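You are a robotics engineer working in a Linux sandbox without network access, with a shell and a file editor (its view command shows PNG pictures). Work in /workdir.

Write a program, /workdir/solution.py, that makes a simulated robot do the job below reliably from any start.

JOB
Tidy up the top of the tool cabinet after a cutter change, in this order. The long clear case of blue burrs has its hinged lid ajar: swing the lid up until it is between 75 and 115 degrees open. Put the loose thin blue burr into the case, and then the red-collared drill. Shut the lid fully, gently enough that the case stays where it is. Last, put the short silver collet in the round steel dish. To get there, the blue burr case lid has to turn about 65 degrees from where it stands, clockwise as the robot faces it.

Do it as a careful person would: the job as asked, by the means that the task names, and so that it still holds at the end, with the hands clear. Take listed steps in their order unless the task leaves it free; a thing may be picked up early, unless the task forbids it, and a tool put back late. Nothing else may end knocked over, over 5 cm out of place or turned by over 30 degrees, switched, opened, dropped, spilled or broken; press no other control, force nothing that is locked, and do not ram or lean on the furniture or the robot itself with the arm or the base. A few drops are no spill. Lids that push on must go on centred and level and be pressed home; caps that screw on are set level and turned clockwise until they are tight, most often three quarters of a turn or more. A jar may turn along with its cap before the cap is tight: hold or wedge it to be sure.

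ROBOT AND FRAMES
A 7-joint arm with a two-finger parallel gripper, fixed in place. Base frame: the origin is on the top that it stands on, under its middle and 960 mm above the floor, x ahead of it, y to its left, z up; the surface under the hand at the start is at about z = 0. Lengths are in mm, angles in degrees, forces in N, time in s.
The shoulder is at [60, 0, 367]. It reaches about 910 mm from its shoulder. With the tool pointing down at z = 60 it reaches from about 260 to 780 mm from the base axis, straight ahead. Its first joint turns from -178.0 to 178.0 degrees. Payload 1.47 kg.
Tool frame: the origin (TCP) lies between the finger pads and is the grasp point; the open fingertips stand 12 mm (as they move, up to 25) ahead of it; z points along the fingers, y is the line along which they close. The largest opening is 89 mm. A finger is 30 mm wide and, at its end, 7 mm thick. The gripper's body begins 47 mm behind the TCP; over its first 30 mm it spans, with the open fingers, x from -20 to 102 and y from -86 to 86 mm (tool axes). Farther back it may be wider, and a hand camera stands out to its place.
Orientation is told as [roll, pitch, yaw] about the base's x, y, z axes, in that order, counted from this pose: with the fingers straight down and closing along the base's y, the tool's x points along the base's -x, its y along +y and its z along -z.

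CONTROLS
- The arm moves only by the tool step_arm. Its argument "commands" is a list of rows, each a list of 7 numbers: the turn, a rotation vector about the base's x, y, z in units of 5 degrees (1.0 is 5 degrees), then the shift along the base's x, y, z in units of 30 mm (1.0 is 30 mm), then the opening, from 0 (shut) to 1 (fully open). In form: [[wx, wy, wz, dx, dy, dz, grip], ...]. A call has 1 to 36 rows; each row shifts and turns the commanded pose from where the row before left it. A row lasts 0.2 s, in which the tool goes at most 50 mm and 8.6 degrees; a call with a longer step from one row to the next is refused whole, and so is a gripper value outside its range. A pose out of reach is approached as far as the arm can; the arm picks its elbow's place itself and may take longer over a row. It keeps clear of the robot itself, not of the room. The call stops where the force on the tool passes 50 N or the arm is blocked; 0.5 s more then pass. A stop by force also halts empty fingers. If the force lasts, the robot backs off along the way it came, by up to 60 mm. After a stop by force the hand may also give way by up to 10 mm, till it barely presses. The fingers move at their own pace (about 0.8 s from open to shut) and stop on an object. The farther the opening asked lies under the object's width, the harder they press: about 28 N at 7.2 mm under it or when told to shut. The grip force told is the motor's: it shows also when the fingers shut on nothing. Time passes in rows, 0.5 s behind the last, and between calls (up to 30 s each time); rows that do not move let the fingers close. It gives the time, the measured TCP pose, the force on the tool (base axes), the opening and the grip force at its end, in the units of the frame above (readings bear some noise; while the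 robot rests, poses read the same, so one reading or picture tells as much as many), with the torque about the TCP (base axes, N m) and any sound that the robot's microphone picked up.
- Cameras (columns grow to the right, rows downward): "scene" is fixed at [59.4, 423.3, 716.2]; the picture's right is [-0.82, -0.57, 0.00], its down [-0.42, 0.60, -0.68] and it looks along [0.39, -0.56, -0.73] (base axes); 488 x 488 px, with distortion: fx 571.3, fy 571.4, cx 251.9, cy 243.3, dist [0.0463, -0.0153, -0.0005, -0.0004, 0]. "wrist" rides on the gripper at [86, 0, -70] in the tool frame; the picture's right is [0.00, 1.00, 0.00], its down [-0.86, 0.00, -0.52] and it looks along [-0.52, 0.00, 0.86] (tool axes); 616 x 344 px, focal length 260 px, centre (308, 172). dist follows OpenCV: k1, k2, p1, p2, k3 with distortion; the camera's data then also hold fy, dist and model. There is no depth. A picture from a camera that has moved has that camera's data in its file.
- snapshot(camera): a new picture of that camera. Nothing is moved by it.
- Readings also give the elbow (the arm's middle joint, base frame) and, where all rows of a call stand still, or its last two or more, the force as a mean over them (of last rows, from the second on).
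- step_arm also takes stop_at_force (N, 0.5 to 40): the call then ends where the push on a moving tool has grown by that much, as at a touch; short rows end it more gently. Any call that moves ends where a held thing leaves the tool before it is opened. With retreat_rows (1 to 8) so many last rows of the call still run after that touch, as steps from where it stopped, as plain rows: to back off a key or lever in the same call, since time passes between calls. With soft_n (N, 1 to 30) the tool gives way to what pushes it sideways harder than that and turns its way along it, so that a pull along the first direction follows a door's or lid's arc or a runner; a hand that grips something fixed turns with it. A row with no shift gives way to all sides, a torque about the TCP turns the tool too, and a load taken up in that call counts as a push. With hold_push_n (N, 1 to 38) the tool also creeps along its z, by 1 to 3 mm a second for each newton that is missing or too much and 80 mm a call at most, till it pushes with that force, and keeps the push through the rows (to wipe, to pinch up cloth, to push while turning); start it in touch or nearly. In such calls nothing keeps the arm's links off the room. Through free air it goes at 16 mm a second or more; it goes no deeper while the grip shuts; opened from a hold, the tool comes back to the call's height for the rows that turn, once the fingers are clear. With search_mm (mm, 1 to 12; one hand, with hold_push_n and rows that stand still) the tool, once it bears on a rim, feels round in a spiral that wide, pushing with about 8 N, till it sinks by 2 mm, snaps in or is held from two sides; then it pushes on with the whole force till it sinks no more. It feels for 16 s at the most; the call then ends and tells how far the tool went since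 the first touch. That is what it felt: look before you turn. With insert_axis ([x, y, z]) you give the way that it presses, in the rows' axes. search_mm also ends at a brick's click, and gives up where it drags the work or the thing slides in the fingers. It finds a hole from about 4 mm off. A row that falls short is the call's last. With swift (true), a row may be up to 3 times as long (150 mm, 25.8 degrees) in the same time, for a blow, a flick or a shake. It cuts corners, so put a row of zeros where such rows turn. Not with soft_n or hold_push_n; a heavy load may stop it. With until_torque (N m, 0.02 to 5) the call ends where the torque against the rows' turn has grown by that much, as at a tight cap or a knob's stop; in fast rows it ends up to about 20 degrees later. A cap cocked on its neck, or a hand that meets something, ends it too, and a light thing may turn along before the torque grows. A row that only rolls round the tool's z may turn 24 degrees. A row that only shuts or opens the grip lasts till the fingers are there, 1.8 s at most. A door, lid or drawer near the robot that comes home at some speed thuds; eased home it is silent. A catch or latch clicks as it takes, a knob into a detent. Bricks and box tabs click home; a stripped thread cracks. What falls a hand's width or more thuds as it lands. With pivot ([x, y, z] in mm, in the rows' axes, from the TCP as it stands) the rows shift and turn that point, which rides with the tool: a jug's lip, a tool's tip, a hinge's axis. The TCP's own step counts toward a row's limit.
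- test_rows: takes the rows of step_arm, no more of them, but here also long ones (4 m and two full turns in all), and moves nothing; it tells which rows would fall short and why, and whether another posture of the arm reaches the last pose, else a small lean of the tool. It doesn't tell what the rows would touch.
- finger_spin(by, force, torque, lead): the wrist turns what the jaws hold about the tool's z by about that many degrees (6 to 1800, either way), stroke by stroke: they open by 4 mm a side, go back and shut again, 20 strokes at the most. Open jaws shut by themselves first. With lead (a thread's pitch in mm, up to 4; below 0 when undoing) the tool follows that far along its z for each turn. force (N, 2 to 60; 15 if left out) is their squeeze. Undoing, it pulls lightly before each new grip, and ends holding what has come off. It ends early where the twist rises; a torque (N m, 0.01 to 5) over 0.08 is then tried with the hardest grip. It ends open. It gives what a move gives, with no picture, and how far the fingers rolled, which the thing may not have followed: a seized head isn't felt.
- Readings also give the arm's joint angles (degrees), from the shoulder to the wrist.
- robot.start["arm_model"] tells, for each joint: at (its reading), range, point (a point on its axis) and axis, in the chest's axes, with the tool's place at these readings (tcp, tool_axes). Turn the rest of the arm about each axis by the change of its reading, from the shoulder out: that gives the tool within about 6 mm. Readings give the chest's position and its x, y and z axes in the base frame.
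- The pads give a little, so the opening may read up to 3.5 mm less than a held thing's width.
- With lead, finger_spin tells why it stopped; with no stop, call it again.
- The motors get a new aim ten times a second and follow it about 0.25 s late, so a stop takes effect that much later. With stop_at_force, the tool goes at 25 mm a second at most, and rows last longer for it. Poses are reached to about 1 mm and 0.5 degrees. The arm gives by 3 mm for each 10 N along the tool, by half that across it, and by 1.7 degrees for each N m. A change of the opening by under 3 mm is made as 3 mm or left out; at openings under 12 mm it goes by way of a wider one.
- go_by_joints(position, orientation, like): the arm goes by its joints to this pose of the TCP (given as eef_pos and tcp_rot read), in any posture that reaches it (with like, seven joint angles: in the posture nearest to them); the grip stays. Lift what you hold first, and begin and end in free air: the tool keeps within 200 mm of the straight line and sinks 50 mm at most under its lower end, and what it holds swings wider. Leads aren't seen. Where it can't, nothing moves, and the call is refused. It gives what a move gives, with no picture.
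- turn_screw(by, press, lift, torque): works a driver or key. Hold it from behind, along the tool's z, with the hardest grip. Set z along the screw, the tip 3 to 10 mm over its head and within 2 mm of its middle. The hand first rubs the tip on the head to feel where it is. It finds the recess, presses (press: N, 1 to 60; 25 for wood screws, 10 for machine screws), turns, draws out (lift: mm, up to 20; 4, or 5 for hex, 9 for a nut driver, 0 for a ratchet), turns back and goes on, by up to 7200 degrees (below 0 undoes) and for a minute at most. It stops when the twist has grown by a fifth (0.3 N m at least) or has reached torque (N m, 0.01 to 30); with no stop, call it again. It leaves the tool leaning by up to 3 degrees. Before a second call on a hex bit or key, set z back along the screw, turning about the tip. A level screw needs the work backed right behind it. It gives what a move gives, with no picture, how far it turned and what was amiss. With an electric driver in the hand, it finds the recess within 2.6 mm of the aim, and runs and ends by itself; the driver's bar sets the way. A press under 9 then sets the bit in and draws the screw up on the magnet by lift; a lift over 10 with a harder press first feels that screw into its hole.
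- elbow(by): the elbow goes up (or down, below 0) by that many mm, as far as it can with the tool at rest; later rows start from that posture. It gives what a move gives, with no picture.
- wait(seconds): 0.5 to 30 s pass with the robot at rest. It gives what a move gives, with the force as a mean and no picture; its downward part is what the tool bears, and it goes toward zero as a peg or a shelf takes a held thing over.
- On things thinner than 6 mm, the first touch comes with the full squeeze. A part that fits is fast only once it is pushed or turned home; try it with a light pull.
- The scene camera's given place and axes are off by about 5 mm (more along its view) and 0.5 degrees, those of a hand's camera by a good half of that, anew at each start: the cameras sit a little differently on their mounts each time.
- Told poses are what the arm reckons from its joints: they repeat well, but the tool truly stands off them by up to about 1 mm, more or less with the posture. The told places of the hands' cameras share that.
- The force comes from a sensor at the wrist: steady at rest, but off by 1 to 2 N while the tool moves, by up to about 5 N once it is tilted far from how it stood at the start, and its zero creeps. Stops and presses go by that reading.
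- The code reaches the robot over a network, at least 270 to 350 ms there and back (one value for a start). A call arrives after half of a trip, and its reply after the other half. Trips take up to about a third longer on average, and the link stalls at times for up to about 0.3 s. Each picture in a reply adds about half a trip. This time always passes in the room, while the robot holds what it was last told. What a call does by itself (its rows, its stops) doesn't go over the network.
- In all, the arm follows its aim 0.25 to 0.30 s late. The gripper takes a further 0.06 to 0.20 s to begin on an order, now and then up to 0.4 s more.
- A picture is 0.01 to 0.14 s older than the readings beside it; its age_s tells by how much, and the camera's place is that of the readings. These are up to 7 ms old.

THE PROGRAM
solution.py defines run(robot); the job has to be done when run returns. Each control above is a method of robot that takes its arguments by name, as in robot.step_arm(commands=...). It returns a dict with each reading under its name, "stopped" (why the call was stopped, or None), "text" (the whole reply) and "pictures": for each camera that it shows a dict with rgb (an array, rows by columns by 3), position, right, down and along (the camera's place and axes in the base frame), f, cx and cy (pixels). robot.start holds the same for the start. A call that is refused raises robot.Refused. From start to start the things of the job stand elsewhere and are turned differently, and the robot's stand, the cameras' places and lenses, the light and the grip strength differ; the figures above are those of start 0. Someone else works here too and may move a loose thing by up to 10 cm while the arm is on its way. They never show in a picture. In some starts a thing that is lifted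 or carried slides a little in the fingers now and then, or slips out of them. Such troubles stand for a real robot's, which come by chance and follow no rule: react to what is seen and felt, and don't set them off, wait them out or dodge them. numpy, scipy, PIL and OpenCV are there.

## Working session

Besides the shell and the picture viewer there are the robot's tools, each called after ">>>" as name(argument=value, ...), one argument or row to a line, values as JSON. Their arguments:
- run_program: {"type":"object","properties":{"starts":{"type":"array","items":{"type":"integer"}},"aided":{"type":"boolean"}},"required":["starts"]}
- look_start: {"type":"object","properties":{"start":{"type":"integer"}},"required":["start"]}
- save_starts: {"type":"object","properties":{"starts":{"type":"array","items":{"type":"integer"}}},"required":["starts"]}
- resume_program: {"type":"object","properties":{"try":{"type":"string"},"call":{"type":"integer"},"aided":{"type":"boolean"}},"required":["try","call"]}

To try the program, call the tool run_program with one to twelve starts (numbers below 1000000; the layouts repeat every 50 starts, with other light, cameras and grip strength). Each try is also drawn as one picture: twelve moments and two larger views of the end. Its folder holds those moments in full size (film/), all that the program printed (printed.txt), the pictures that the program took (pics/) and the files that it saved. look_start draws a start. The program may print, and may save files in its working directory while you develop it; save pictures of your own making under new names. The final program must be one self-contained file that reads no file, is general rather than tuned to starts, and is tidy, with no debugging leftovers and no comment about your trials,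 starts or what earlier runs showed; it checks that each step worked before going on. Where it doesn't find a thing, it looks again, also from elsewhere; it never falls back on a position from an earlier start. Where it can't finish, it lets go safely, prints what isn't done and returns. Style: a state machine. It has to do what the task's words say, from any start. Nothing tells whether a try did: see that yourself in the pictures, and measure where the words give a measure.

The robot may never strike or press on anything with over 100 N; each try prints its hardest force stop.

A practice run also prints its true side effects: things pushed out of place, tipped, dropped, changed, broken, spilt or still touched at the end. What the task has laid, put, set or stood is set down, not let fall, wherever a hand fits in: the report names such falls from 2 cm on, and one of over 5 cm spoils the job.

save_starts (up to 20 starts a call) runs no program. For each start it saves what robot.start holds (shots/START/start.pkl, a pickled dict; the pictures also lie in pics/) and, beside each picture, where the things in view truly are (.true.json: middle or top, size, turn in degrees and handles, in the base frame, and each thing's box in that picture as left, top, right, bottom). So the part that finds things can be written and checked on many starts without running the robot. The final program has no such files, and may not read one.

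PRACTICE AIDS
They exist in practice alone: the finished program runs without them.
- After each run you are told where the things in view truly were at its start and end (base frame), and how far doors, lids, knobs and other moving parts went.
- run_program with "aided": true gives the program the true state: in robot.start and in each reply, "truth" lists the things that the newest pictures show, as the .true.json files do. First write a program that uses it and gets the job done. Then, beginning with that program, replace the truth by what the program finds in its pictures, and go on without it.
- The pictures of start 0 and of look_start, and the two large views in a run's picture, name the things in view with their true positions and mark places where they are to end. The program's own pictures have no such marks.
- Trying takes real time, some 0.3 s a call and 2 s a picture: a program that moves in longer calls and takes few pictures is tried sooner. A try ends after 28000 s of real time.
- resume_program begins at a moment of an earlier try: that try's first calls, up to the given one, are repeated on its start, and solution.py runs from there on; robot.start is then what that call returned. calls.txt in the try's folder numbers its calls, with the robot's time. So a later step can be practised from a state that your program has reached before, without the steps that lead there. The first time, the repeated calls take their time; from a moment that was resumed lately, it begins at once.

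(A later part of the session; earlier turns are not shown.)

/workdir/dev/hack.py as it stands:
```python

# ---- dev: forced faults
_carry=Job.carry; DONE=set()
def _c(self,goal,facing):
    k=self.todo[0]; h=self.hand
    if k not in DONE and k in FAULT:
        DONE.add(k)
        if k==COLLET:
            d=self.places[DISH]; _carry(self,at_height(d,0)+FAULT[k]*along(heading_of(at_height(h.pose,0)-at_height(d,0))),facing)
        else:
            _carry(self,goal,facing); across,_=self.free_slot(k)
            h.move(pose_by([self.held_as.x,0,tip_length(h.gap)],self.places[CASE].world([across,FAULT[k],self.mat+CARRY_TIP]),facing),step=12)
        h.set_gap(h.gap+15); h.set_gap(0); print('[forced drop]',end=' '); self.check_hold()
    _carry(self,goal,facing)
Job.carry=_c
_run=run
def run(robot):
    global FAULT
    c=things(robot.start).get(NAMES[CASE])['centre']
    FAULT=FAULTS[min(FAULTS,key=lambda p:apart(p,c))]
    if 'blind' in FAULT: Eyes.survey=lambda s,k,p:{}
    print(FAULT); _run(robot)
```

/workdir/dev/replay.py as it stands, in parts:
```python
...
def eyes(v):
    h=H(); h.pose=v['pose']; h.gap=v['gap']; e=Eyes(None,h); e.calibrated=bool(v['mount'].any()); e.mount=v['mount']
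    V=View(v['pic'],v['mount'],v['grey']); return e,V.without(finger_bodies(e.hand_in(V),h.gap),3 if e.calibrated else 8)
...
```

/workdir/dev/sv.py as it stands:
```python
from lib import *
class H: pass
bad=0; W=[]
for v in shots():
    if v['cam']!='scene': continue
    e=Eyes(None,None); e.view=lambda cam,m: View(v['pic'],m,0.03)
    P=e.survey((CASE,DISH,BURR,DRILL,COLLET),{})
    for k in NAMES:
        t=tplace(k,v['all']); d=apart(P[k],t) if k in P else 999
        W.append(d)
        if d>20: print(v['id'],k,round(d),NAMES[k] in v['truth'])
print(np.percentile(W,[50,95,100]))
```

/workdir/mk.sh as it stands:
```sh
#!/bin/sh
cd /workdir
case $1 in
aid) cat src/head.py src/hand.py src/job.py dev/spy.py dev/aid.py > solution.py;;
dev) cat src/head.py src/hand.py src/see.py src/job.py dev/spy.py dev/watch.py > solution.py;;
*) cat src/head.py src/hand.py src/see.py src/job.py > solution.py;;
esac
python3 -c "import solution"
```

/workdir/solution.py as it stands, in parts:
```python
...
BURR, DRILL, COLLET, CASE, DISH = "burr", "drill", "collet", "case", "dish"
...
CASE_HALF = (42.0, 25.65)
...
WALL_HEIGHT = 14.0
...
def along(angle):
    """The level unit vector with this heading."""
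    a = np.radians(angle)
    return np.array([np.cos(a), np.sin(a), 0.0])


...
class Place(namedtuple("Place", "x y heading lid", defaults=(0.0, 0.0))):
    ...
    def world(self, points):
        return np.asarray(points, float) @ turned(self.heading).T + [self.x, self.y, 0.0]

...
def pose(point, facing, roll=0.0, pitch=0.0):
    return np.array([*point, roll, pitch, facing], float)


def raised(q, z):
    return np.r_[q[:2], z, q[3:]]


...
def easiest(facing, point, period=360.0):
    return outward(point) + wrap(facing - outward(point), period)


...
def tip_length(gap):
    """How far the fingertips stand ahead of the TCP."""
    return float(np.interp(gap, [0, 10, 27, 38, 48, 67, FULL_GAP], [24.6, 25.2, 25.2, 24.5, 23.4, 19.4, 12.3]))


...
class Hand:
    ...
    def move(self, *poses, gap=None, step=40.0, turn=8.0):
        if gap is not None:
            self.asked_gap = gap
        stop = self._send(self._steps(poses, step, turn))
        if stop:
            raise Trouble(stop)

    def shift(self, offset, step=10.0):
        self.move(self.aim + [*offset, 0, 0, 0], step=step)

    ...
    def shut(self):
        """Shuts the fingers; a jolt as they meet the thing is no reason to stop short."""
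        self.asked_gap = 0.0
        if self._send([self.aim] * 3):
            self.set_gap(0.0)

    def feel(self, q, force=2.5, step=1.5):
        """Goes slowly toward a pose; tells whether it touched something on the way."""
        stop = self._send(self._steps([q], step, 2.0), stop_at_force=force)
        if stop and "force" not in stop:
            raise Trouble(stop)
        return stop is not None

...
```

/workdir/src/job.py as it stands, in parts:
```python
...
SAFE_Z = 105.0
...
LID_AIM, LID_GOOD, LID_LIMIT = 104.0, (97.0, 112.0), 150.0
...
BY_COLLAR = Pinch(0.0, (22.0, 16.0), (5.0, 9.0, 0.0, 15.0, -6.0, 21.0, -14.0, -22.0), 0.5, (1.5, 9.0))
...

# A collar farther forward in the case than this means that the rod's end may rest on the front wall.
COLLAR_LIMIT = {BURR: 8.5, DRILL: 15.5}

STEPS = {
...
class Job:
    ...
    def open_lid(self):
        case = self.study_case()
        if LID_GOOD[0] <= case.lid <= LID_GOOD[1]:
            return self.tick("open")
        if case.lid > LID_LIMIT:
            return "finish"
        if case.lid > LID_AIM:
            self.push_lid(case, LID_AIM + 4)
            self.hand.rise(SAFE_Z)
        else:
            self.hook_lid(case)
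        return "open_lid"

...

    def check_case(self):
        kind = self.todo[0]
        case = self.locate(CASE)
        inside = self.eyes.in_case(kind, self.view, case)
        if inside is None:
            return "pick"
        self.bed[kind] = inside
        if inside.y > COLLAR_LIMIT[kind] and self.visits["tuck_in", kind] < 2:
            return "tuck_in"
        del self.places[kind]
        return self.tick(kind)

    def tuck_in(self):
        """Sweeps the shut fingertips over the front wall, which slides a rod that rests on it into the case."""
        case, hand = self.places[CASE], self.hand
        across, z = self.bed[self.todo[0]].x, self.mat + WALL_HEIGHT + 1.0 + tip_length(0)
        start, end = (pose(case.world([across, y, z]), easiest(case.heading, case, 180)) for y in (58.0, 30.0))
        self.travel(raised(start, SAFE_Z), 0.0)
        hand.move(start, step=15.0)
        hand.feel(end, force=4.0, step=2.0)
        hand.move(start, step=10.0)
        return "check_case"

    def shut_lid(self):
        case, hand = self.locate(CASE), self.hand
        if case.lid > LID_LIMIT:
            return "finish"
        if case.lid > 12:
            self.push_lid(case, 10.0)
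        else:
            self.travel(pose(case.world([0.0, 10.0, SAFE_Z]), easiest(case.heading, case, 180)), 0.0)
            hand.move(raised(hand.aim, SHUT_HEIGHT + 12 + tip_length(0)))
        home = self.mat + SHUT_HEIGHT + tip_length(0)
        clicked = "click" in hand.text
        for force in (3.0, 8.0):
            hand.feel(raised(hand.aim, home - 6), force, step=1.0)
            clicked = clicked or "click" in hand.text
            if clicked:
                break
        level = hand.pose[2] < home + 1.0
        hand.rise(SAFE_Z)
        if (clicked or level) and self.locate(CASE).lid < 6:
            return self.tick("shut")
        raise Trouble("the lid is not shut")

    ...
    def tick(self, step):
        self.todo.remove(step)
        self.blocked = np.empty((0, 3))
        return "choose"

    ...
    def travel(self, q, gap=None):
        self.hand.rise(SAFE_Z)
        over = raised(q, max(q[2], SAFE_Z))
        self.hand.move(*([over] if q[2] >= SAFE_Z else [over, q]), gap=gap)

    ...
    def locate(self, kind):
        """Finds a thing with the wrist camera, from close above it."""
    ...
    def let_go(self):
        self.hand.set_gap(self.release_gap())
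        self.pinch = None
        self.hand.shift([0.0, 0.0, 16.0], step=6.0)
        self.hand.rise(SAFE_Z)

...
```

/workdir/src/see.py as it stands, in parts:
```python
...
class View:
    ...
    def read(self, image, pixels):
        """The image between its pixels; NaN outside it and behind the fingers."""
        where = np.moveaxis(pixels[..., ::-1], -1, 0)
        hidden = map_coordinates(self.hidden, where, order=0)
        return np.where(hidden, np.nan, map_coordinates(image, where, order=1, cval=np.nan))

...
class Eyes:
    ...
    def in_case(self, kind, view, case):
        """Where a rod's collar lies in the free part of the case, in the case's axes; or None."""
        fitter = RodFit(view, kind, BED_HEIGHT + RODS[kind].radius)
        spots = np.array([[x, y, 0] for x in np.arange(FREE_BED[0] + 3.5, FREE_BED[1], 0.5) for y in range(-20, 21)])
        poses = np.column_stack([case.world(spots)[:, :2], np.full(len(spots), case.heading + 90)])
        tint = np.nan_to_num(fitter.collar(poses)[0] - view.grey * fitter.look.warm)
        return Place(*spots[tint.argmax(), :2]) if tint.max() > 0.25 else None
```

```bash
cd /workdir/dev && python3 sv.py; cd ..; cat > dev/faults.py <<'E'
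FAULTS={(417,83):{COLLET:28},(393,181):{DRILL:15,COLLET:50},(189,-381):{'blind':1,DRILL:22},(412,152):{BURR:18,COLLET:70},(347,178):{'blind':1,BURR:33}}
E
./mk.sh dev; cat dev/hack.py dev/faults.py >> solution.py; python3 -c "import solution"
```

```text
[ 6.91682033 15.21437384 19.6977156 ]
```

>>> run_program(
  starts=[0,1,3,4,5],
  aided=true,
)

```text
start 0: the program ran to its end; ended at 187 s after 110 calls; force stops 0; side effects: none; picture: runs/028_start0/film.png
truly, at the start (base frame, mm): blue burr case lid middle [420.0, 77.0, 28.0], turned to 29.9 degrees (shut 0.0, open 175.0); 2.1 mm blue burr middle [430.0, 220.0, 1.0], turned 180.0 degrees; blue burr case middle [417.0, 83.0, 7.0], turned 28.0 degrees; red-collared drill middle [350.0, 220.0, 3.0], turned 180.0 degrees; spare collet middle [350.0, -11.0, 5.0], turned 180.0 degrees; screw dish middle [487.0, -110.0, 11.0], turned -12.0 degrees; 1.8 mm blue burr middle [435.0, 88.0, 7.0], turned 28.0 degrees; 1.7 mm blue burr middle [429.0, 84.0, 7.0], turned 28.0 degrees; 1.6 mm blue burr middle [422.0, 81.0, 7.0], turned 28.0 degrees; 1.5 mm blue burr middle [416.0, 78.0, 7.0], turned 28.0 degrees; 1.4 mm blue burr middle [409.0, 74.0, 7.0], turned 28.0 degrees; 1.2 mm blue burr middle [403.0, 71.0, 7.0], turned 28.0 degrees; collared gold burr middle [396.0, 67.0, 7.0], turned 28.0 degrees; 1.0 mm blue burr middle [390.0, 64.0, 7.0], turned 28.0 degrees; spare nut middle [484.0, -87.0, 4.0], turned 8.0 degrees; spare nut middle [470.0, -96.0, 4.0], turned -12.0 degrees
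truly, at the end (base frame, mm): blue burr case lid middle [417.0, 81.0, 15.0], turned to -0.0 degrees (shut 0.0, open 175.0); 2.1 mm blue burr middle [438.0, 96.0, 8.0], turned 31.0 degrees; blue burr case middle [417.0, 81.0, 7.0], turned 28.0 degrees; red-collared drill middle [446.0, 98.0, 8.0], turned -125.0 degrees; spare collet middle [465.0, -94.0, 11.0], turned 103.0 degrees; screw dish middle [487.0, -110.0, 11.0], turned -12.0 degrees; spare nut middle [465.0, -111.0, 4.0], turned 28.0 degrees; spare nut middle [470.0, -97.0, 4.0], turned -14.0 degrees; spare nut middle [484.0, -87.0, 4.0], turned 8.0 degrees; collared gold burr middle [397.0, 66.0, 7.0], turned 28.0 degrees; 1.0 mm blue burr middle [390.0, 62.0, 7.0], turned 28.0 degrees; 1.2 mm blue burr middle [403.0, 69.0, 7.0], turned 28.0 degrees; 1.4 mm blue burr middle [410.0, 72.0, 7.0], turned 28.0 degrees; 1.5 mm blue burr middle [416.0, 76.0, 7.0], turned 28.0 degrees; 1.6 mm blue burr middle [423.0, 79.0, 7.0], turned 28.0 degrees; 1.7 mm blue burr middle [429.0, 83.0, 7.0], turned 28.0 degrees
truly, parts that move: blue burr case lid turns from 0 (shut) to 175 (open) degrees: 29.9 at the start, -0 to 104.7 on the way, -0 at the end; top tool cabinet drawer slides from 0 (shut) to 375 (open) mm: 0 at the start, 0 to 0 on the way, 0 at the end; second tool cabinet drawer slides from 0 (shut) to 375 (open) mm: 0 at the start, 0 to 0 on the way, 0 at the end
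{'collet': 28}
> survey > open_lid > open_lid > pick:burr > lay_in_case:burr [hand guess 0.3 seen 0.2/0 true 0.7 z2.0 tilt 90] > check_case:burr [bed (24.5, 6.0) ([24.7, 3.9, 8.0], 98) lid 105] > pick:drill > pick:drill > lay_in_case:drill [hand guess -4.5 seen -5.6/0 true -3.1 z5.2 tilt 90] > check_case:drill [bed (33.0, 12.0) ([32.7, 1.9, 8.0], 106) lid 105] > shut_lid > pick:collet > lay_in_dish:collet [forced drop] lay_in_dish: the fingers are empty
> recover > check_dish:collet [added 363] Done.

start 1: the program ran to its end; ended at 341 s after 186 calls; force stops 0; side effects: none; picture: runs/028_start1/film.png
truly, at the start (base frame, mm): blue burr case lid middle [395.0, 175.0, 28.0], turned to 29.9 degrees (shut 0.0, open 175.0); 2.1 mm blue burr middle [430.0, 270.0, 1.0], turned 180.0 degrees; blue burr case middle [393.0, 181.0, 7.0], turned 21.0 degrees; red-collared drill middle [350.0, 270.0, 3.0], turned 180.0 degrees; spare collet middle [350.0, 39.0, 5.0], turned 180.0 degrees; screw dish middle [463.0, -39.0, 11.0], turned -128.0 degrees; spare nut middle [472.0, -19.0, 4.0], turned -88.0 degrees; spare nut middle [483.0, -29.0, 4.0], turned -128.0 degrees; spare nut middle [485.0, -46.0, 4.0], turned -108.0 degrees; 1.4 mm blue burr middle [384.0, 173.0, 7.0], turned 21.0 degrees; 1.5 mm blue burr middle [391.0, 176.0, 7.0], turned 21.0 degrees; 1.2 mm blue burr middle [377.0, 170.0, 7.0], turned 21.0 degrees; 1.6 mm blue burr middle [398.0, 178.0, 7.0], turned 21.0 degrees; collared gold burr middle [371.0, 168.0, 7.0], turned 21.0 degrees; 1.7 mm blue burr middle [405.0, 181.0, 7.0], turned 21.0 degrees; 1.0 mm blue burr middle [364.0, 165.0, 7.0], turned 21.0 degrees
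truly, at the end (base frame, mm): blue burr case lid middle [399.0, 177.0, 19.0], turned to 7.5 degrees (shut 0.0, open 175.0); 2.1 mm blue burr middle [423.0, 185.0, 7.0], turned 18.0 degrees; blue burr case middle [398.0, 178.0, 7.0], turned 16.0 degrees; red-collared drill middle [428.0, 200.0, 12.0], turned 50.0 degrees; spare collet middle [350.0, 39.0, 5.0], turned 180.0 degrees; screw dish middle [463.0, -39.0, 11.0], turned -128.0 degrees; 1.8 mm blue burr middle [417.0, 179.0, 7.0], turned 17.0 degrees; 1.7 mm blue burr middle [410.0, 177.0, 7.0], turned 17.0 degrees; 1.6 mm blue burr middle [403.0, 175.0, 7.0], turned 17.0 degrees; 1.5 mm blue burr middle [396.0, 173.0, 7.0], turned 17.0 degrees; 1.4 mm blue burr middle [389.0, 171.0, 7.0], turned 16.0 degrees; 1.2 mm blue burr middle [382.0, 169.0, 7.0], turned 16.0 degrees; collared gold burr middle [375.0, 167.0, 7.0], turned 16.0 degrees; 1.0 mm blue burr middle [368.0, 165.0, 7.0], turned 16.0 degrees; spare nut middle [472.0, -19.0, 4.0], turned -88.0 degrees; spare nut middle [483.0, -29.0, 4.0], turned -128.0 degrees
truly, parts that move: blue burr case lid turns from 0 (shut) to 175 (open) degrees: 29.9 at the start, 6.9 to 100.8 on the way, 7.5 at the end; top tool cabinet drawer slides from 0 (shut) to 375 (open) mm: 0 at the start, 0 to 0 on the way, 0 at the end
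{'drill': 15, 'collet': 50}
> survey > open_lid > open_lid > pick:burr > lay_in_case:burr [hand guess 0.1 seen 0.0/0 true -0.5 z1.2 tilt 90] > check_case:burr [bed (25.0, 2.0) ([25.6, -0.2, 7.0], 90) lid 101] > pick:drill > lay_in_case:drill [forced drop] lay_in_case: the fingers are empty
> recover > check_case:drill [bed (34.5, 20.0) ([36.0, 12.9, 12.0], 62) lid 101] > tuck_in:drill > check_case:drill [bed (34.5, 20.0) ([35.9, 12.0, 12.0], 62) lid 101] > tuck_in:drill > check_case:drill [bed (34.0, 20.0) ([34.9, 12.9, 12.0], 62) lid 101] > shut_lid shut_lid: the lid is not shut
> recover > shut_lid shut_lid: the lid is not shut
> recover > shut_lid shut_lid: the lid is not shut
> recover > shut_lid shut_lid: the lid is not shut
> recover > shut_lid shut_lid: the lid is not shut
> recover > shut_lid shut_lid: the lid is not shut
> recover > shut_lid shut_lid: the lid is not shut
> recover > shut_lid shut_lid: the lid is not shut
> recover > shut_lid shut_lid: the lid is not shut
> recover > shut_lid shut_lid: the lid is not shut
> recover > shut_lid shut_lid: the lid is not shut
> recover > shut_lid shut_lid: the lid is not shut
> recover Not done: shut the lid
Not done: put the collet in the dish

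start 3: the program ran to its end; ended at 381 s after 203 calls; force stops 0; side effects: none; picture: runs/028_start3/film.png
truly, at the start (base frame, mm): blue burr case lid middle [419.0, 151.0, 28.0], turned to 29.9 degrees (shut 0.0, open 175.0); 2.1 mm blue burr middle [430.0, 220.0, 1.0], turned 180.0 degrees; blue burr case middle [412.0, 152.0, 7.0], turned 86.0 degrees; red-collared drill middle [350.0, 220.0, 3.0], turned 180.0 degrees; spare collet middle [350.0, -11.0, 5.0], turned 180.0 degrees; screw dish middle [518.0, -67.0, 11.0], turned 151.0 degrees; 1.8 mm blue burr middle [417.0, 170.0, 7.0], turned 86.0 degrees; 1.7 mm blue burr middle [417.0, 163.0, 7.0], turned 86.0 degrees; 1.6 mm blue burr middle [416.0, 155.0, 7.0], turned 86.0 degrees; 1.5 mm blue burr middle [416.0, 148.0, 7.0], turned 86.0 degrees; 1.4 mm blue burr middle [415.0, 141.0, 7.0], turned 86.0 degrees; 1.2 mm blue burr middle [415.0, 133.0, 7.0], turned 86.0 degrees; collared gold burr middle [414.0, 126.0, 7.0], turned 86.0 degrees; 1.0 mm blue burr middle [414.0, 119.0, 7.0], turned 86.0 degrees
truly, at the end (base frame, mm): blue burr case lid middle [432.0, 153.0, 17.0], turned to 2.8 degrees (shut 0.0, open 175.0); 2.1 mm blue burr middle [425.0, 181.0, 15.0], turned 86.0 degrees; blue burr case middle [432.0, 153.0, 7.0], turned 78.0 degrees; red-collared drill middle [434.0, 186.0, 8.0], turned 41.0 degrees; spare collet middle [350.0, -11.0, 5.0], turned 180.0 degrees; screw dish middle [518.0, -67.0, 11.0], turned 151.0 degrees; 1.5 mm blue burr middle [435.0, 149.0, 7.0], turned 78.0 degrees; 1.6 mm blue burr middle [436.0, 156.0, 7.0], turned 78.0 degrees; 1.4 mm blue burr middle [433.0, 141.0, 7.0], turned 78.0 degrees; 1.7 mm blue burr middle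 [438.0, 163.0, 7.0], turned 78.0 degrees; 1.2 mm blue burr middle [432.0, 134.0, 7.0], turned 78.0 degrees; 1.8 mm blue burr middle [439.0, 170.0, 7.0], turned 79.0 degrees; collared gold burr middle [430.0, 127.0, 7.0], turned 78.0 degrees; 1.0 mm blue burr middle [429.0, 120.0, 7.0], turned 78.0 degrees; spare nut middle [539.0, -73.0, 4.0], turned -169.0 degrees; spare nut middle [514.0, -90.0, 4.0], turned 171.0 degrees
truly, parts that move: blue burr case lid turns from 0 (shut) to 175 (open) degrees: 29.9 at the start, 2.7 to 103 on the way, 2.8 at the end; top tool cabinet drawer slides from 0 (shut) to 375 (open) mm: 0 at the start, 0 to 0 on the way, 0 at the end
{'burr': 18, 'collet': 70}
> survey > open_lid > open_lid > pick:burr > make_room:burr > pick:burr > lay_in_case:burr [forced drop] lay_in_case: the fingers are empty
> recover > check_case:burr [bed (27.0, 17.0) ([28.1, 14.0, 11.0], 67) lid 104] > tuck_in:burr > check_case:burr [bed (25.5, 15.0) ([26.3, 13.8, 11.0], 67) lid 103] > tuck_in:burr > check_case:burr [bed (25.0, 15.0) ([26.9, 12.9, 11.0], 67) lid 103] > pick:drill > lay_in_case:drill [hand guess 4.3 seen 4.6/0 true 5.7 z4.4 tilt 90] > check_case:drill [bed (32.5, 12.0) ([31.9, 3.7, 9.0], 107) lid 103] > shut_lid shut_lid: the lid is not shut
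> recover > shut_lid shut_lid: the lid is not shut
> recover > shut_lid shut_lid: the lid is not shut
> recover > shut_lid shut_lid: the lid is not shut
> recover > shut_lid shut_lid: the lid is not shut
> recover > shut_lid shut_lid: the lid is not shut
> recover > shut_lid shut_lid: the lid is not shut
> recover > shut_lid shut_lid: the lid is not shut
> recover > shut_lid shut_lid: the lid is not shut
> recover > shut_lid shut_lid: the lid is not shut
> recover > shut_lid shut_lid: the lid is not shut
> recover > shut_lid shut_lid: the lid is not shut
> recover Not done: shut the lid
Not done: put the collet in the dish

start 4: the program ran to its end; ended at 247 s after 147 calls; force stops 0; side effects: none; picture: runs/028_start4/film.png
truly, at the start (base frame, mm): blue burr case lid middle [185.0, -386.0, 28.0], turned to 29.9 degrees (shut 0.0, open 175.0); 2.1 mm blue burr middle [270.0, -430.0, 1.0], turned 90.0 degrees; blue burr case middle [189.0, -381.0, 7.0], turned -40.0 degrees; red-collared drill middle [270.0, -350.0, 3.0], turned 90.0 degrees; spare collet middle [39.0, -350.0, 5.0], turned 90.0 degrees; screw dish middle [79.0, -223.0, 11.0], turned -71.0 degrees; 1.8 mm blue burr middle [201.0, -396.0, 7.0], turned -40.0 degrees; 1.7 mm blue burr middle [195.0, -391.0, 7.0], turned -40.0 degrees; 1.6 mm blue burr middle [189.0, -386.0, 7.0], turned -40.0 degrees; 1.5 mm blue burr middle [184.0, -382.0, 7.0], turned -40.0 degrees; 1.4 mm blue burr middle [178.0, -377.0, 7.0], turned -40.0 degrees; 1.2 mm blue burr middle [173.0, -372.0, 7.0], turned -40.0 degrees; collared gold burr middle [167.0, -368.0, 7.0], turned -40.0 degrees; 1.0 mm blue burr middle [161.0, -363.0, 7.0], turned -40.0 degrees; spare nut middle [97.0, -208.0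, 4.0], turned -51.0 degrees
truly, at the end (base frame, mm): blue burr case lid middle [186.0, -384.0, 15.0], turned to -0.0 degrees (shut 0.0, open 175.0); 2.1 mm blue burr middle [206.0, -400.0, 7.0], turned -41.0 degrees; blue burr case middle [186.0, -384.0, 7.0], turned -40.0 degrees; red-collared drill middle [217.0, -404.0, 9.0], turned -60.0 degrees; spare collet middle [78.0, -227.0, 6.0], turned -175.0 degrees; screw dish middle [79.0, -223.0, 11.0], turned -71.0 degrees; spare nut middle [97.0, -208.0, 4.0], turned -51.0 degrees; spare nut middle [82.0, -201.0, 4.0], turned -71.0 degrees; spare nut middle [67.0, -205.0, 4.0], turned -31.0 degrees; 1.0 mm blue burr middle [158.0, -366.0, 7.0], turned -40.0 degrees; collared gold burr middle [163.0, -371.0, 7.0], turned -40.0 degrees; 1.2 mm blue burr middle [169.0, -375.0, 7.0], turned -40.0 degrees; 1.4 mm blue burr middle [175.0, -380.0, 7.0], turned -40.0 degrees; 1.5 mm blue burr middle [180.0, -385.0, 7.0], turned -40.0 degrees; 1.6 mm blue burr middle [186.0, -390.0, 7.0], turned -40.0 degrees; 1.7 mm blue burr middle [192.0, -394.0, 7.0], turned -40.0 degrees
truly, parts that move: blue burr case lid turns from 0 (shut) to 175 (open) degrees: 29.9 at the start, -0 to 102.3 on the way, -0 at the end; top tool cabinet drawer slides from 0 (shut) to 375 (open) mm: 0 at the start, 0 to 0 on the way, 0 at the end
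{'blind': 1, 'drill': 22}
> survey > open_lid > open_lid > pick:burr > lay_in_case:burr [hand guess -0.0 seen -2.0/0 true -1.7 z2.3 tilt 90] > check_case:burr [bed (26.0, 3.0) ([25.6, 0.6, 7.0], 90) lid 103] > pick:drill > lay_in_case:drill [forced drop] lay_in_case: the fingers are empty
> recover > check_case:drill [bed None ([46.1, 32.2, 3.0], 90) lid 103] > pick:drill > make_room:drill > pick:drill > lay_in_case:drill [hand guess 5.3 seen 5.2/0 true 4.4 z3.5 tilt 89] > check_case:drill [bed (34.5, 12.0) ([36.5, 3.2, 9.0], 107) lid 102] > shut_lid > pick:collet > lay_in_dish:collet > check_dish:collet [added 291] Done.

start 5: the program ran to its end; ended at 249 s after 148 calls; force stops 0; side effects: none; picture: runs/028_start5/film.png
truly, at the start (base frame, mm): blue burr case lid middle [340.0, 177.0, 28.0], turned to 29.9 degrees (shut 0.0, open 175.0); 2.1 mm blue burr middle [380.0, 270.0, 1.0], turned 180.0 degrees; blue burr case middle [347.0, 178.0, 7.0], turned -84.0 degrees; red-collared drill middle [300.0, 270.0, 3.0], turned 180.0 degrees; spare collet middle [300.0, 39.0, 5.0], turned 180.0 degrees; screw dish middle [383.0, -24.0, 11.0], turned 66.0 degrees; 1.0 mm blue burr middle [340.0, 210.0, 7.0], turned -84.0 degrees; collared gold burr middle [340.0, 203.0, 7.0], turned -84.0 degrees; 1.2 mm blue burr middle [341.0, 196.0, 7.0], turned -84.0 degrees; 1.4 mm blue burr middle [342.0, 188.0, 7.0], turned -84.0 degrees; 1.5 mm blue burr middle [343.0, 181.0, 7.0], turned -84.0 degrees; 1.6 mm blue burr middle [343.0, 174.0, 7.0], turned -84.0 degrees; 1.7 mm blue burr middle [344.0, 166.0, 7.0], turned -84.0 degrees; 1.8 mm blue burr middle [345.0, 159.0, 7.0], turned -84.0 degrees; spare nut middle [360.0, -22.0, 4.0],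 turned 86.0 degrees; spare nut middle [366.0, -38.0, 4.0], turned 66.0 degrees
truly, at the end (base frame, mm): blue burr case lid middle [343.0, 178.0, 15.0], turned to -0.0 degrees (shut 0.0, open 175.0); 2.1 mm blue burr middle [348.0, 152.0, 7.0], turned -85.0 degrees; blue burr case middle [343.0, 178.0, 7.0], turned -85.0 degrees; red-collared drill middle [349.0, 144.0, 8.0], turned -110.0 degrees; spare collet middle [384.0, -22.0, 6.0], turned 174.0 degrees; screw dish middle [383.0, -24.0, 11.0], turned 66.0 degrees; spare nut middle [379.0, -45.0, 4.0], turned 106.0 degrees; spare nut middle [360.0, -22.0, 4.0], turned 86.0 degrees; spare nut middle [366.0, -38.0, 4.0], turned 66.0 degrees; 1.8 mm blue burr middle [340.0, 159.0, 7.0], turned -85.0 degrees; 1.7 mm blue burr middle [340.0, 166.0, 7.0], turned -85.0 degrees; 1.6 mm blue burr middle [339.0, 174.0, 7.0], turned -85.0 degrees; 1.5 mm blue burr middle [338.0, 181.0, 7.0], turned -85.0 degrees; 1.4 mm blue burr middle [338.0, 188.0, 7.0], turned -85.0 degrees; 1.2 mm blue burr middle [337.0, 195.0, 7.0], turned -85.0 degrees; collared gold burr middle [336.0, 203.0, 7.0], turned -85.0 degrees
truly, parts that move: blue burr case lid turns from 0 (shut) to 175 (open) degrees: 29.9 at the start, -0 to 101.9 on the way, -0 at the end; top tool cabinet drawer slides from 0 (shut) to 375 (open) mm: 0 at the start, 0 to 0 on the way, 0 at the end
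{'blind': 1, 'burr': 33}
> survey > open_lid > open_lid > pick:burr > lay_in_case:burr [forced drop] lay_in_case: the fingers are empty
> recover > check_case:burr [bed None ([28.4, 40.3, 9.0], 115) lid 102] > pick:burr [12 search burr [-3.7 -0.2  3.8  0. ]] > make_room:burr [13 find burr [-5.4 -0.1  3.   0. ]] [14 find burr [-5.  -0.1  3.   0. ]] > pick:burr > lay_in_case:burr [hand guess 2.4 seen 0.0/0 true -0.6 z2.4 tilt 90] > check_case:burr [bed (25.5, 5.0) ([25.3, 2.8, 7.0], 90) lid 102] > pick:drill > lay_in_case:drill [hand guess -5.4 seen -6.4/0 true -7.1 z3.1 tilt 89] > check_case:drill [bed (33.0, 13.0) ([33.4, 3.1, 8.0], 105) lid 102] > shut_lid > pick:collet > lay_in_dish:collet > check_dish:collet [added 248] Done.
```

```bash
cd /workdir && python3 - <<'E'
def rep(a,b,n=1):
    global s
    assert s.count(a)==n,(a,s.count(a))
    s=s.replace(a,b)
p='src/see.py'; s=open(p).read()
rep('for y in range(-20, 21)])','for y in range(-20, 33)])')
rep('''"""Where a rod's collar lies in the free part of the case, in the case's axes; or None."""''','''"""Where a rod's collar lies in the free part of the case or on its wall, in the case's axes; or None."""''')
open(p,'w').write(s)
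p='src/job.py'; s=open(p).read()
rep('''# A collar farther forward in the case than this means that the rod's end may rest on the front wall.
COLLAR_LIMIT = {BURR: 8.5, DRILL: 15.5}
''','''# How far forward of the case's middle a collar shows when its rod lies well, and when the rod's end
# may rest on the front wall.
COLLAR_HOME = {BURR: 3.0, DRILL: 11.0}
COLLAR_LIMIT = {BURR: 8.5, DRILL: 15.5}
''')
i=s.index('    def check_case'); j=s.index('    def shut_lid')
s=s[:i]+'''    def check_case(self):
        kind = self.todo[0]
        case = self.locate(CASE)
        collar = self.bed[kind] = self.eyes.in_case(kind, self.view, case)
        if collar is not None and collar.y > COLLAR_LIMIT[kind] and self.visits["tuck_in", kind] < 3:
            return "tuck_in"
        if collar is None or collar.y > COLLAR_LIMIT[kind] + 3:
            return "pick"
        del self.places[kind]
        return self.tick(kind)

    def tuck_in(self):
        """Pinches a rod where it rests on the front wall, lifts its inner end over the rack and moves it in."""
        kind, case, hand = self.todo[0], self.places[CASE], self.hand
        collar, gap = self.bed[kind], BY_COLLAR.gaps[0]
        point = case.world([collar.x, CASE_HALF[1], self.mat + WALL_HEIGHT + tip_length(gap)])
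        on_wall = pose(point, easiest(case.heading + 90, case, 180))
        self.travel(raised(on_wall, SAFE_Z), gap)
        hand.move(raised(on_wall, point[2] + 10), step=15.0)
        hand.feel(raised(on_wall, point[2] - 2))
        hand.shut()
        hand.shift([0.0, 0.0, 5.0], step=2.5)
        hand.shift((COLLAR_HOME[kind] - collar.y) * along(case.heading + 90), step=3.0)
        self.let_go()
        return "check_case"

'''+s[j:]
rep('''        if case.lid > LID_LIMIT:
            return "finish"
        if case.lid > 12:''','''        if case.lid > LID_LIMIT or self.visits["shut_lid", "shut"] > 4:
            return "finish"
        if case.lid > 12:''')
open(p,'w').write(s)
E
cat > dev/faults.py <<'E'
FAULTS={(417,83):{BURR:12,DRILL:18},(393,181):{DRILL:15,BURR:25,COLLET:50},(412,152):{BURR:18,COLLET:70},(332,177):{BURR:21,DRILL:10}}
E
./mk.sh dev; cat dev/hack.py dev/faults.py >> solution.py; python3 -c "import solution"
```

```text
(no output)
```

>>> run_program(
  starts=[0,1,2,3],
  aided=true,
)

```text
start 0: the program ran to its end; ended at 277 s after 149 calls; force stops 0; side effects: none; picture: runs/029_start0/film.png
truly, at the start (base frame, mm): blue burr case lid middle [420.0, 77.0, 28.0], turned to 29.9 degrees (shut 0.0, open 175.0); 2.1 mm blue burr middle [430.0, 220.0, 1.0], turned 180.0 degrees; blue burr case middle [417.0, 83.0, 7.0], turned 28.0 degrees; red-collared drill middle [350.0, 220.0, 3.0], turned 180.0 degrees; spare collet middle [350.0, -11.0, 5.0], turned 180.0 degrees; screw dish middle [487.0, -110.0, 11.0], turned -12.0 degrees; 1.8 mm blue burr middle [435.0, 88.0, 7.0], turned 28.0 degrees; 1.7 mm blue burr middle [429.0, 84.0, 7.0], turned 28.0 degrees; 1.6 mm blue burr middle [422.0, 81.0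, 7.0], turned 28.0 degrees; 1.5 mm blue burr middle [416.0, 78.0, 7.0], turned 28.0 degrees; 1.4 mm blue burr middle [409.0, 74.0, 7.0], turned 28.0 degrees; 1.2 mm blue burr middle [403.0, 71.0, 7.0], turned 28.0 degrees; collared gold burr middle [396.0, 67.0, 7.0], turned 28.0 degrees; 1.0 mm blue burr middle [390.0, 64.0, 7.0], turned 28.0 degrees; spare nut middle [484.0, -87.0, 4.0], turned 8.0 degrees; spare nut middle [470.0, -96.0, 4.0], turned -12.0 degrees
truly, at the end (base frame, mm): blue burr case lid middle [428.0, 56.0, 18.0], turned to 6.6 degrees (shut 0.0, open 175.0); 2.1 mm blue burr middle [454.0, 56.0, 7.0], turned -1.0 degrees; blue burr case middle [428.0, 57.0, 7.0], turned -2.0 degrees; red-collared drill middle [457.0, 67.0, 11.0], turned -121.0 degrees; spare collet middle [350.0, -11.0, 5.0], turned 180.0 degrees; screw dish middle [487.0, -110.0, 11.0], turned -12.0 degrees; 1.5 mm blue burr middle [425.0, 53.0, 7.0], turned -2.0 degrees; 1.6 mm blue burr middle [432.0, 53.0, 7.0], turned -2.0 degrees; 1.4 mm blue burr middle [417.0, 53.0, 7.0], turned -2.0 degrees; 1.7 mm blue burr middle [439.0, 53.0, 7.0], turned -2.0 degrees; 1.2 mm blue burr middle [410.0, 53.0, 7.0], turned -2.0 degrees; 1.8 mm blue burr middle [447.0, 53.0, 7.0], turned -1.0 degrees; collared gold burr middle [403.0, 54.0, 7.0], turned -2.0 degrees; 1.0 mm blue burr middle [395.0, 54.0, 7.0], turned -2.0 degrees; spare nut middle [484.0, -87.0, 4.0], turned 8.0 degrees; spare nut middle [470.0, -96.0, 4.0], turned -12.0 degrees
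truly, parts that move: blue burr case lid turns from 0 (shut) to 175 (open) degrees: 29.9 at the start, 6.1 to 104.6 on the way, 6.6 at the end; top tool cabinet drawer slides from 0 (shut) to 375 (open) mm: 0 at the start, 0 to 0 on the way, 0 at the end; second tool cabinet drawer slides from 0 (shut) to 375 (open) mm: 0 at the start, 0 to 0 on the way, 0 at the end
{'burr': 12, 'drill': 18}
> survey > open_lid > open_lid > pick:burr > lay_in_case:burr [forced drop] lay_in_case: the fingers are empty
> recover > check_case:burr [bed (24.0, 14.0) ([26.2, 11.0, 12.0], 75) lid 104] > tuck_in:burr > check_case:burr [bed (25.0, 1.0) ([26.0, -1.1, 7.0], 90) lid 104] > pick:drill > lay_in_case:drill [forced drop] lay_in_case: the fingers are empty
> recover > check_case:drill [bed (34.0, 23.0) ([35.9, 13.1, 12.0], 62) lid 104] > tuck_in:drill > check_case:drill [bed (31.0, 25.0) ([32.0, 12.2, 12.0], 62) lid 105] > tuck_in:drill > check_case:drill [17 search case [-0.7 -3.6 -0.  -2.3]] [bed (26.5, 27.0) ([27.0, 12.4, 12.0], 62) lid 102] > tuck_in:drill > check_case:drill [bed (26.0, 17.0) ([27.6, 12.0, 12.0], 63) lid 105] > shut_lid shut_lid: the lid is not shut
> recover > shut_lid shut_lid: the lid is not shut
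> recover > shut_lid shut_lid: the lid is not shut
> recover > shut_lid shut_lid: the lid is not shut
> recover > shut_lid Not done: shut the lid
Not done: put the collet in the dish

start 1: the program ran to its end; ended at 346 s after 187 calls; force stops 0; side effects: none; picture: runs/029_start1/film.png
truly, at the start (base frame, mm): blue burr case lid middle [395.0, 175.0, 28.0], turned to 29.9 degrees (shut 0.0, open 175.0); 2.1 mm blue burr middle [430.0, 270.0, 1.0], turned 180.0 degrees; blue burr case middle [393.0, 181.0, 7.0], turned 21.0 degrees; red-collared drill middle [350.0, 270.0, 3.0], turned 180.0 degrees; spare collet middle [350.0, 39.0, 5.0], turned 180.0 degrees; screw dish middle [463.0, -39.0, 11.0], turned -128.0 degrees; spare nut middle [472.0, -19.0, 4.0], turned -88.0 degrees; spare nut middle [483.0, -29.0, 4.0], turned -128.0 degrees; spare nut middle [485.0, -46.0, 4.0], turned -108.0 degrees; 1.4 mm blue burr middle [384.0, 173.0, 7.0], turned 21.0 degrees; 1.5 mm blue burr middle [391.0, 176.0, 7.0], turned 21.0 degrees; 1.2 mm blue burr middle [377.0, 170.0, 7.0], turned 21.0 degrees; 1.6 mm blue burr middle [398.0, 178.0, 7.0], turned 21.0 degrees; collared gold burr middle [371.0, 168.0, 7.0], turned 21.0 degrees; 1.7 mm blue burr middle [405.0, 181.0, 7.0], turned 21.0 degrees; 1.0 mm blue burr middle [364.0, 165.0, 7.0], turned 21.0 degrees
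truly, at the end (base frame, mm): blue burr case lid middle [405.0, 168.0, 19.0], turned to 7.2 degrees (shut 0.0, open 175.0); 2.1 mm blue burr middle [431.0, 172.0, 7.0], turned 7.0 degrees; blue burr case middle [405.0, 169.0, 7.0], turned 7.0 degrees; red-collared drill middle [433.0, 184.0, 12.0], turned 163.0 degrees; spare collet middle [350.0, 39.0, 5.0], turned 180.0 degrees; screw dish middle [463.0, -39.0, 11.0], turned -128.0 degrees; 1.5 mm blue burr middle [402.0, 164.0, 7.0], turned 6.0 degrees; 1.6 mm blue burr middle [409.0, 165.0, 7.0], turned 6.0 degrees; 1.4 mm blue burr middle [395.0, 164.0, 7.0], turned 6.0 degrees; 1.7 mm blue burr middle [417.0, 166.0, 7.0], turned 6.0 degrees; 1.2 mm blue burr middle [387.0, 163.0, 7.0], turned 6.0 degrees; 1.8 mm blue burr middle [424.0, 167.0, 7.0], turned 6.0 degrees; collared gold burr middle [380.0, 162.0, 7.0], turned 6.0 degrees; 1.0 mm blue burr middle [373.0, 161.0, 7.0], turned 6.0 degrees; spare nut middle [472.0, -19.0, 4.0], turned -88.0 degrees; spare nut middle [483.0, -29.0, 4.0], turned -128.0 degrees
truly, parts that move: blue burr case lid turns from 0 (shut) to 175 (open) degrees: 29.9 at the start, 6.6 to 101.2 on the way, 7.2 at the end; top tool cabinet drawer slides from 0 (shut) to 375 (open) mm: 0 at the start, 0 to 0 on the way, 0 at the end
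{'drill': 15, 'burr': 25, 'collet': 50}
> survey > open_lid > open_lid > pick:burr > lay_in_case:burr [forced drop] lay_in_case: the fingers are empty
> recover > check_case:burr [bed (23.5, 28.0) ([26.8, 25.1, 16.0], 90) lid 101] > tuck_in:burr tuck_in: stopped in row 2: the held thing left the tool; the commanded pose is now the measured one
> recover > pick:burr [11 search burr [ 1.   6.2 -0.8  0. ]] > make_room:burr [12 find burr [ 9.6 -1.8 -1.8  0. ]] > pick:burr [13 search burr [11.9 -1.3 -2.5  0. ]] > make_room:burr [14 find burr [ 9.8 -1.1 -4.   0. ]] [15 find burr [ 7.  -0.4 -1.   0. ]] > pick:burr > lay_in_case:burr [hand guess -4.3 seen -4.5/0 true -4.9 z1.5 tilt 90] > check_case:burr [bed (25.5, 2.0) ([26.0, 0.7, 7.0], 90) lid 101] > pick:drill > lay_in_case:drill [forced drop] lay_in_case: the fingers are empty
> recover > check_case:drill [bed (34.5, 21.0) ([36.0, 12.9, 12.0], 62) lid 101] > tuck_in:drill > check_case:drill [bed (31.5, 18.0) ([30.5, 13.6, 12.0], 62) lid 101] > tuck_in:drill > check_case:drill [bed (30.5, 18.0) ([29.0, 12.7, 12.0], 62) lid 102] > tuck_in:drill > check_case:drill [bed (28.5, 17.0) ([28.7, 12.6, 12.0], 62) lid 101] > shut_lid shut_lid: the lid is not shut
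> recover > shut_lid shut_lid: the lid is not shut
> recover > shut_lid shut_lid: the lid is not shut
> recover > shut_lid shut_lid: the lid is not shut
> recover > shut_lid Not done: shut the lid
Not done: put the collet in the dish

start 2: the program ran to its end; ended at 290 s after 170 calls; force stops 0; side effects: none; picture: runs/029_start2/film.png
truly, at the start (base frame, mm): blue burr case lid middle [337.0, 182.0, 28.0], turned to 29.9 degrees (shut 0.0, open 175.0); 2.1 mm blue burr middle [380.0, 270.0, 1.0], turned 180.0 degrees; blue burr case middle [332.0, 177.0, 7.0], turned 135.0 degrees; red-collared drill middle [300.0, 270.0, 3.0], turned 180.0 degrees; spare collet middle [300.0, 39.0, 5.0], turned 180.0 degrees; screw dish middle [290.0, -38.0, 11.0], turned 179.0 degrees; spare nut middle [310.0, -48.0, 4.0], turned 179.0 degrees; spare nut middle [298.0, -60.0, 4.0], turned -161.0 degrees; spare nut middle [311.0, -33.0, 4.0], turned -141.0 degrees; bench supply plug middle [728.0, -17.0, -75.0], turned 180.0 degrees; 1.0 mm blue burr middle [358.0, 156.0, 7.0], turned 135.0 degrees; collared gold burr middle [353.0, 161.0, 7.0], turned 135.0 degrees
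truly, at the end (base frame, mm): blue burr case lid middle [376.0, 208.0, 33.0], turned to 100.5 degrees (shut 0.0, open 175.0); 2.1 mm blue burr middle [326.0, 206.0, 7.0], turned 123.0 degrees; blue burr case middle [344.0, 187.0, 7.0], turned 123.0 degrees; red-collared drill middle [322.0, 211.0, 11.0], turned 149.0 degrees; spare collet middle [300.0, 39.0, 5.0], turned 180.0 degrees; screw dish middle [290.0, -38.0, 11.0], turned 179.0 degrees; 1.5 mm blue burr middle [348.0, 186.0, 7.0], turned 123.0 degrees; 1.6 mm blue burr middle [344.0, 192.0, 7.0], turned 123.0 degrees; 1.4 mm blue burr middle [352.0, 180.0, 7.0], turned 123.0 degrees; 1.7 mm blue burr middle [340.0, 198.0, 7.0], turned 123.0 degrees; 1.2 mm blue burr middle [357.0, 174.0, 7.0], turned 123.0 degrees; 1.8 mm blue burr middle [336.0, 204.0, 7.0], turned 123.0 degrees; collared gold burr middle [361.0, 168.0, 7.0], turned 123.0 degrees; 1.0 mm blue burr middle [365.0, 162.0, 7.0], turned 123.0 degrees; spare nut middle [311.0, -33.0, 4.0], turned -141.0 degrees; spare nut middle [310.0, -48.0, 4.0], turned 179.0 degrees
truly, parts that move: blue burr case lid turns from 0 (shut) to 175 (open) degrees: 29.9 at the start, 29.9 to 100.5 on the way, 100.5 at the end; top tool cabinet drawer slides from 0 (shut) to 375 (open) mm: 0 at the start, 0 to 0 on the way, 0 at the end; second tool cabinet drawer slides from 0 (shut) to 375 (open) mm: 0 at the start, 0 to 0 on the way, 0 at the end
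{'burr': 21, 'drill': 10}
> survey > open_lid > open_lid > pick:burr > lay_in_case:burr [forced drop] lay_in_case: the fingers are empty
> recover > check_case:burr [bed (27.5, 18.0) ([26.6, 13.2, 11.0], 67) lid 101] > tuck_in:burr > check_case:burr [bed (24.5, 17.0) ([24.2, 13.6, 11.0], 67) lid 101] > tuck_in:burr > check_case:burr [bed (25.5, 7.0) ([25.7, 5.2, 8.0], 102) lid 101] > pick:drill > lay_in_case:drill [forced drop] lay_in_case: the fingers are empty
> recover > check_case:drill [bed (35.0, 19.0) ([33.9, 7.1, 12.0], 77) lid 101] > tuck_in:drill > check_case:drill [bed (31.0, 18.0) ([30.6, 5.6, 12.0], 77) lid 101] > tuck_in:drill tuck_in: stopped in row 2: the held thing left the tool; the commanded pose is now the measured one
> recover > pick:drill [18 search drill NONE] [19 search drill NONE] [scene drill None] [21 search drill NONE] [22 search drill NONE] [23 search drill NONE] [24 search drill NONE] [25 search drill NONE] [26 search drill NONE] [27 search drill NONE] [28 search drill NONE] pick: the drill is not found
> recover > pick:drill [29 search drill NONE] [30 search drill NONE] [scene drill None] [32 search drill NONE] [33 search drill NONE] [34 search drill NONE] [35 search drill NONE] [36 search drill NONE] [37 search drill NONE] [38 search drill NONE] [39 search drill NONE] pick: the drill is not found
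> recover > pick:drill [40 search drill NONE] [41 search drill NONE] [scene drill None] [43 search drill NONE] [44 search drill NONE] [45 search drill NONE] [46 search drill NONE] [47 search drill NONE] [48 search drill NONE] [49 search drill NONE] [50 search drill NONE] pick: the drill is not found
> recover Not done: put the red-collared drill in the case
Not done: shut the lid
Not done: put the collet in the dish

start 3: the program ran to its end; ended at 260 s after 153 calls; force stops 0; side effects: none; picture: runs/029_start3/film.png
truly, at the start (base frame, mm): blue burr case lid middle [419.0, 151.0, 28.0], turned to 29.9 degrees (shut 0.0, open 175.0); 2.1 mm blue burr middle [430.0, 220.0, 1.0], turned 180.0 degrees; blue burr case middle [412.0, 152.0, 7.0], turned 86.0 degrees; red-collared drill middle [350.0, 220.0, 3.0], turned 180.0 degrees; spare collet middle [350.0, -11.0, 5.0], turned 180.0 degrees; screw dish middle [518.0, -67.0, 11.0], turned 151.0 degrees; 1.8 mm blue burr middle [417.0, 170.0, 7.0], turned 86.0 degrees; 1.7 mm blue burr middle [417.0, 163.0, 7.0], turned 86.0 degrees; 1.6 mm blue burr middle [416.0, 155.0, 7.0], turned 86.0 degrees; 1.5 mm blue burr middle [416.0, 148.0, 7.0], turned 86.0 degrees; 1.4 mm blue burr middle [415.0, 141.0, 7.0], turned 86.0 degrees; 1.2 mm blue burr middle [415.0, 133.0, 7.0], turned 86.0 degrees; collared gold burr middle [414.0, 126.0, 7.0], turned 86.0 degrees; 1.0 mm blue burr middle [414.0, 119.0, 7.0], turned 86.0 degrees
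truly, at the end (base frame, mm): blue burr case lid middle [416.0, 151.0, 15.0], turned to -0.0 degrees (shut 0.0, open 175.0); 2.1 mm blue burr middle [415.0, 177.0, 7.0], turned 86.0 degrees; blue burr case middle [417.0, 151.0, 7.0], turned 85.0 degrees; red-collared drill middle [423.0, 184.0, 9.0], turned 89.0 degrees; spare collet middle [516.0, -69.0, 6.0], turned 0.0 degrees; screw dish middle [518.0, -67.0, 11.0], turned 151.0 degrees; spare nut middle [539.0, -73.0, 4.0], turned -169.0 degrees; spare nut middle [531.0, -86.0, 4.0], turned 151.0 degrees; spare nut middle [514.0, -90.0, 4.0], turned 171.0 degrees; 1.0 mm blue burr middle [418.0, 118.0, 7.0], turned 85.0 degrees; collared gold burr middle [418.0, 125.0, 7.0], turned 85.0 degrees; 1.2 mm blue burr middle [419.0, 133.0, 7.0], turned 85.0 degrees; 1.4 mm blue burr middle [420.0, 140.0, 7.0], turned 85.0 degrees; 1.5 mm blue burr middle [420.0, 147.0, 7.0], turned 85.0 degrees; 1.6 mm blue burr middle [421.0, 154.0, 7.0], turned 85.0 degrees; 1.7 mm blue burr middle [422.0, 162.0, 7.0], turned 85.0 degrees
truly, parts that move: blue burr case lid turns from 0 (shut) to 175 (open) degrees: 29.9 at the start, -0 to 102.6 on the way, -0 at the end; top tool cabinet drawer slides from 0 (shut) to 375 (open) mm: 0 at the start, 0 to 0 on the way, 0 at the end
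{'burr': 18, 'collet': 70}
> survey > open_lid > open_lid > pick:burr > make_room:burr > pick:burr > lay_in_case:burr [forced drop] lay_in_case: the fingers are empty
> recover > check_case:burr [bed (25.5, 17.0) ([26.1, 13.9, 11.0], 67) lid 104] > tuck_in:burr > check_case:burr [bed (25.5, 7.0) ([25.7, 4.3, 7.0], 90) lid 103] > pick:drill > lay_in_case:drill [hand guess 4.9 seen 5.4/0 true 5.9 z3.2 tilt 90] > check_case:drill [bed (33.5, 7.0) ([34.4, -3.0, 9.0], 86) lid 103] > shut_lid > pick:collet > lay_in_dish:collet [forced drop] lay_in_dish: the fingers are empty
> recover > check_dish:collet [added 16] > pick:collet > lay_in_dish:collet > check_dish:collet [added 251] Done.
```

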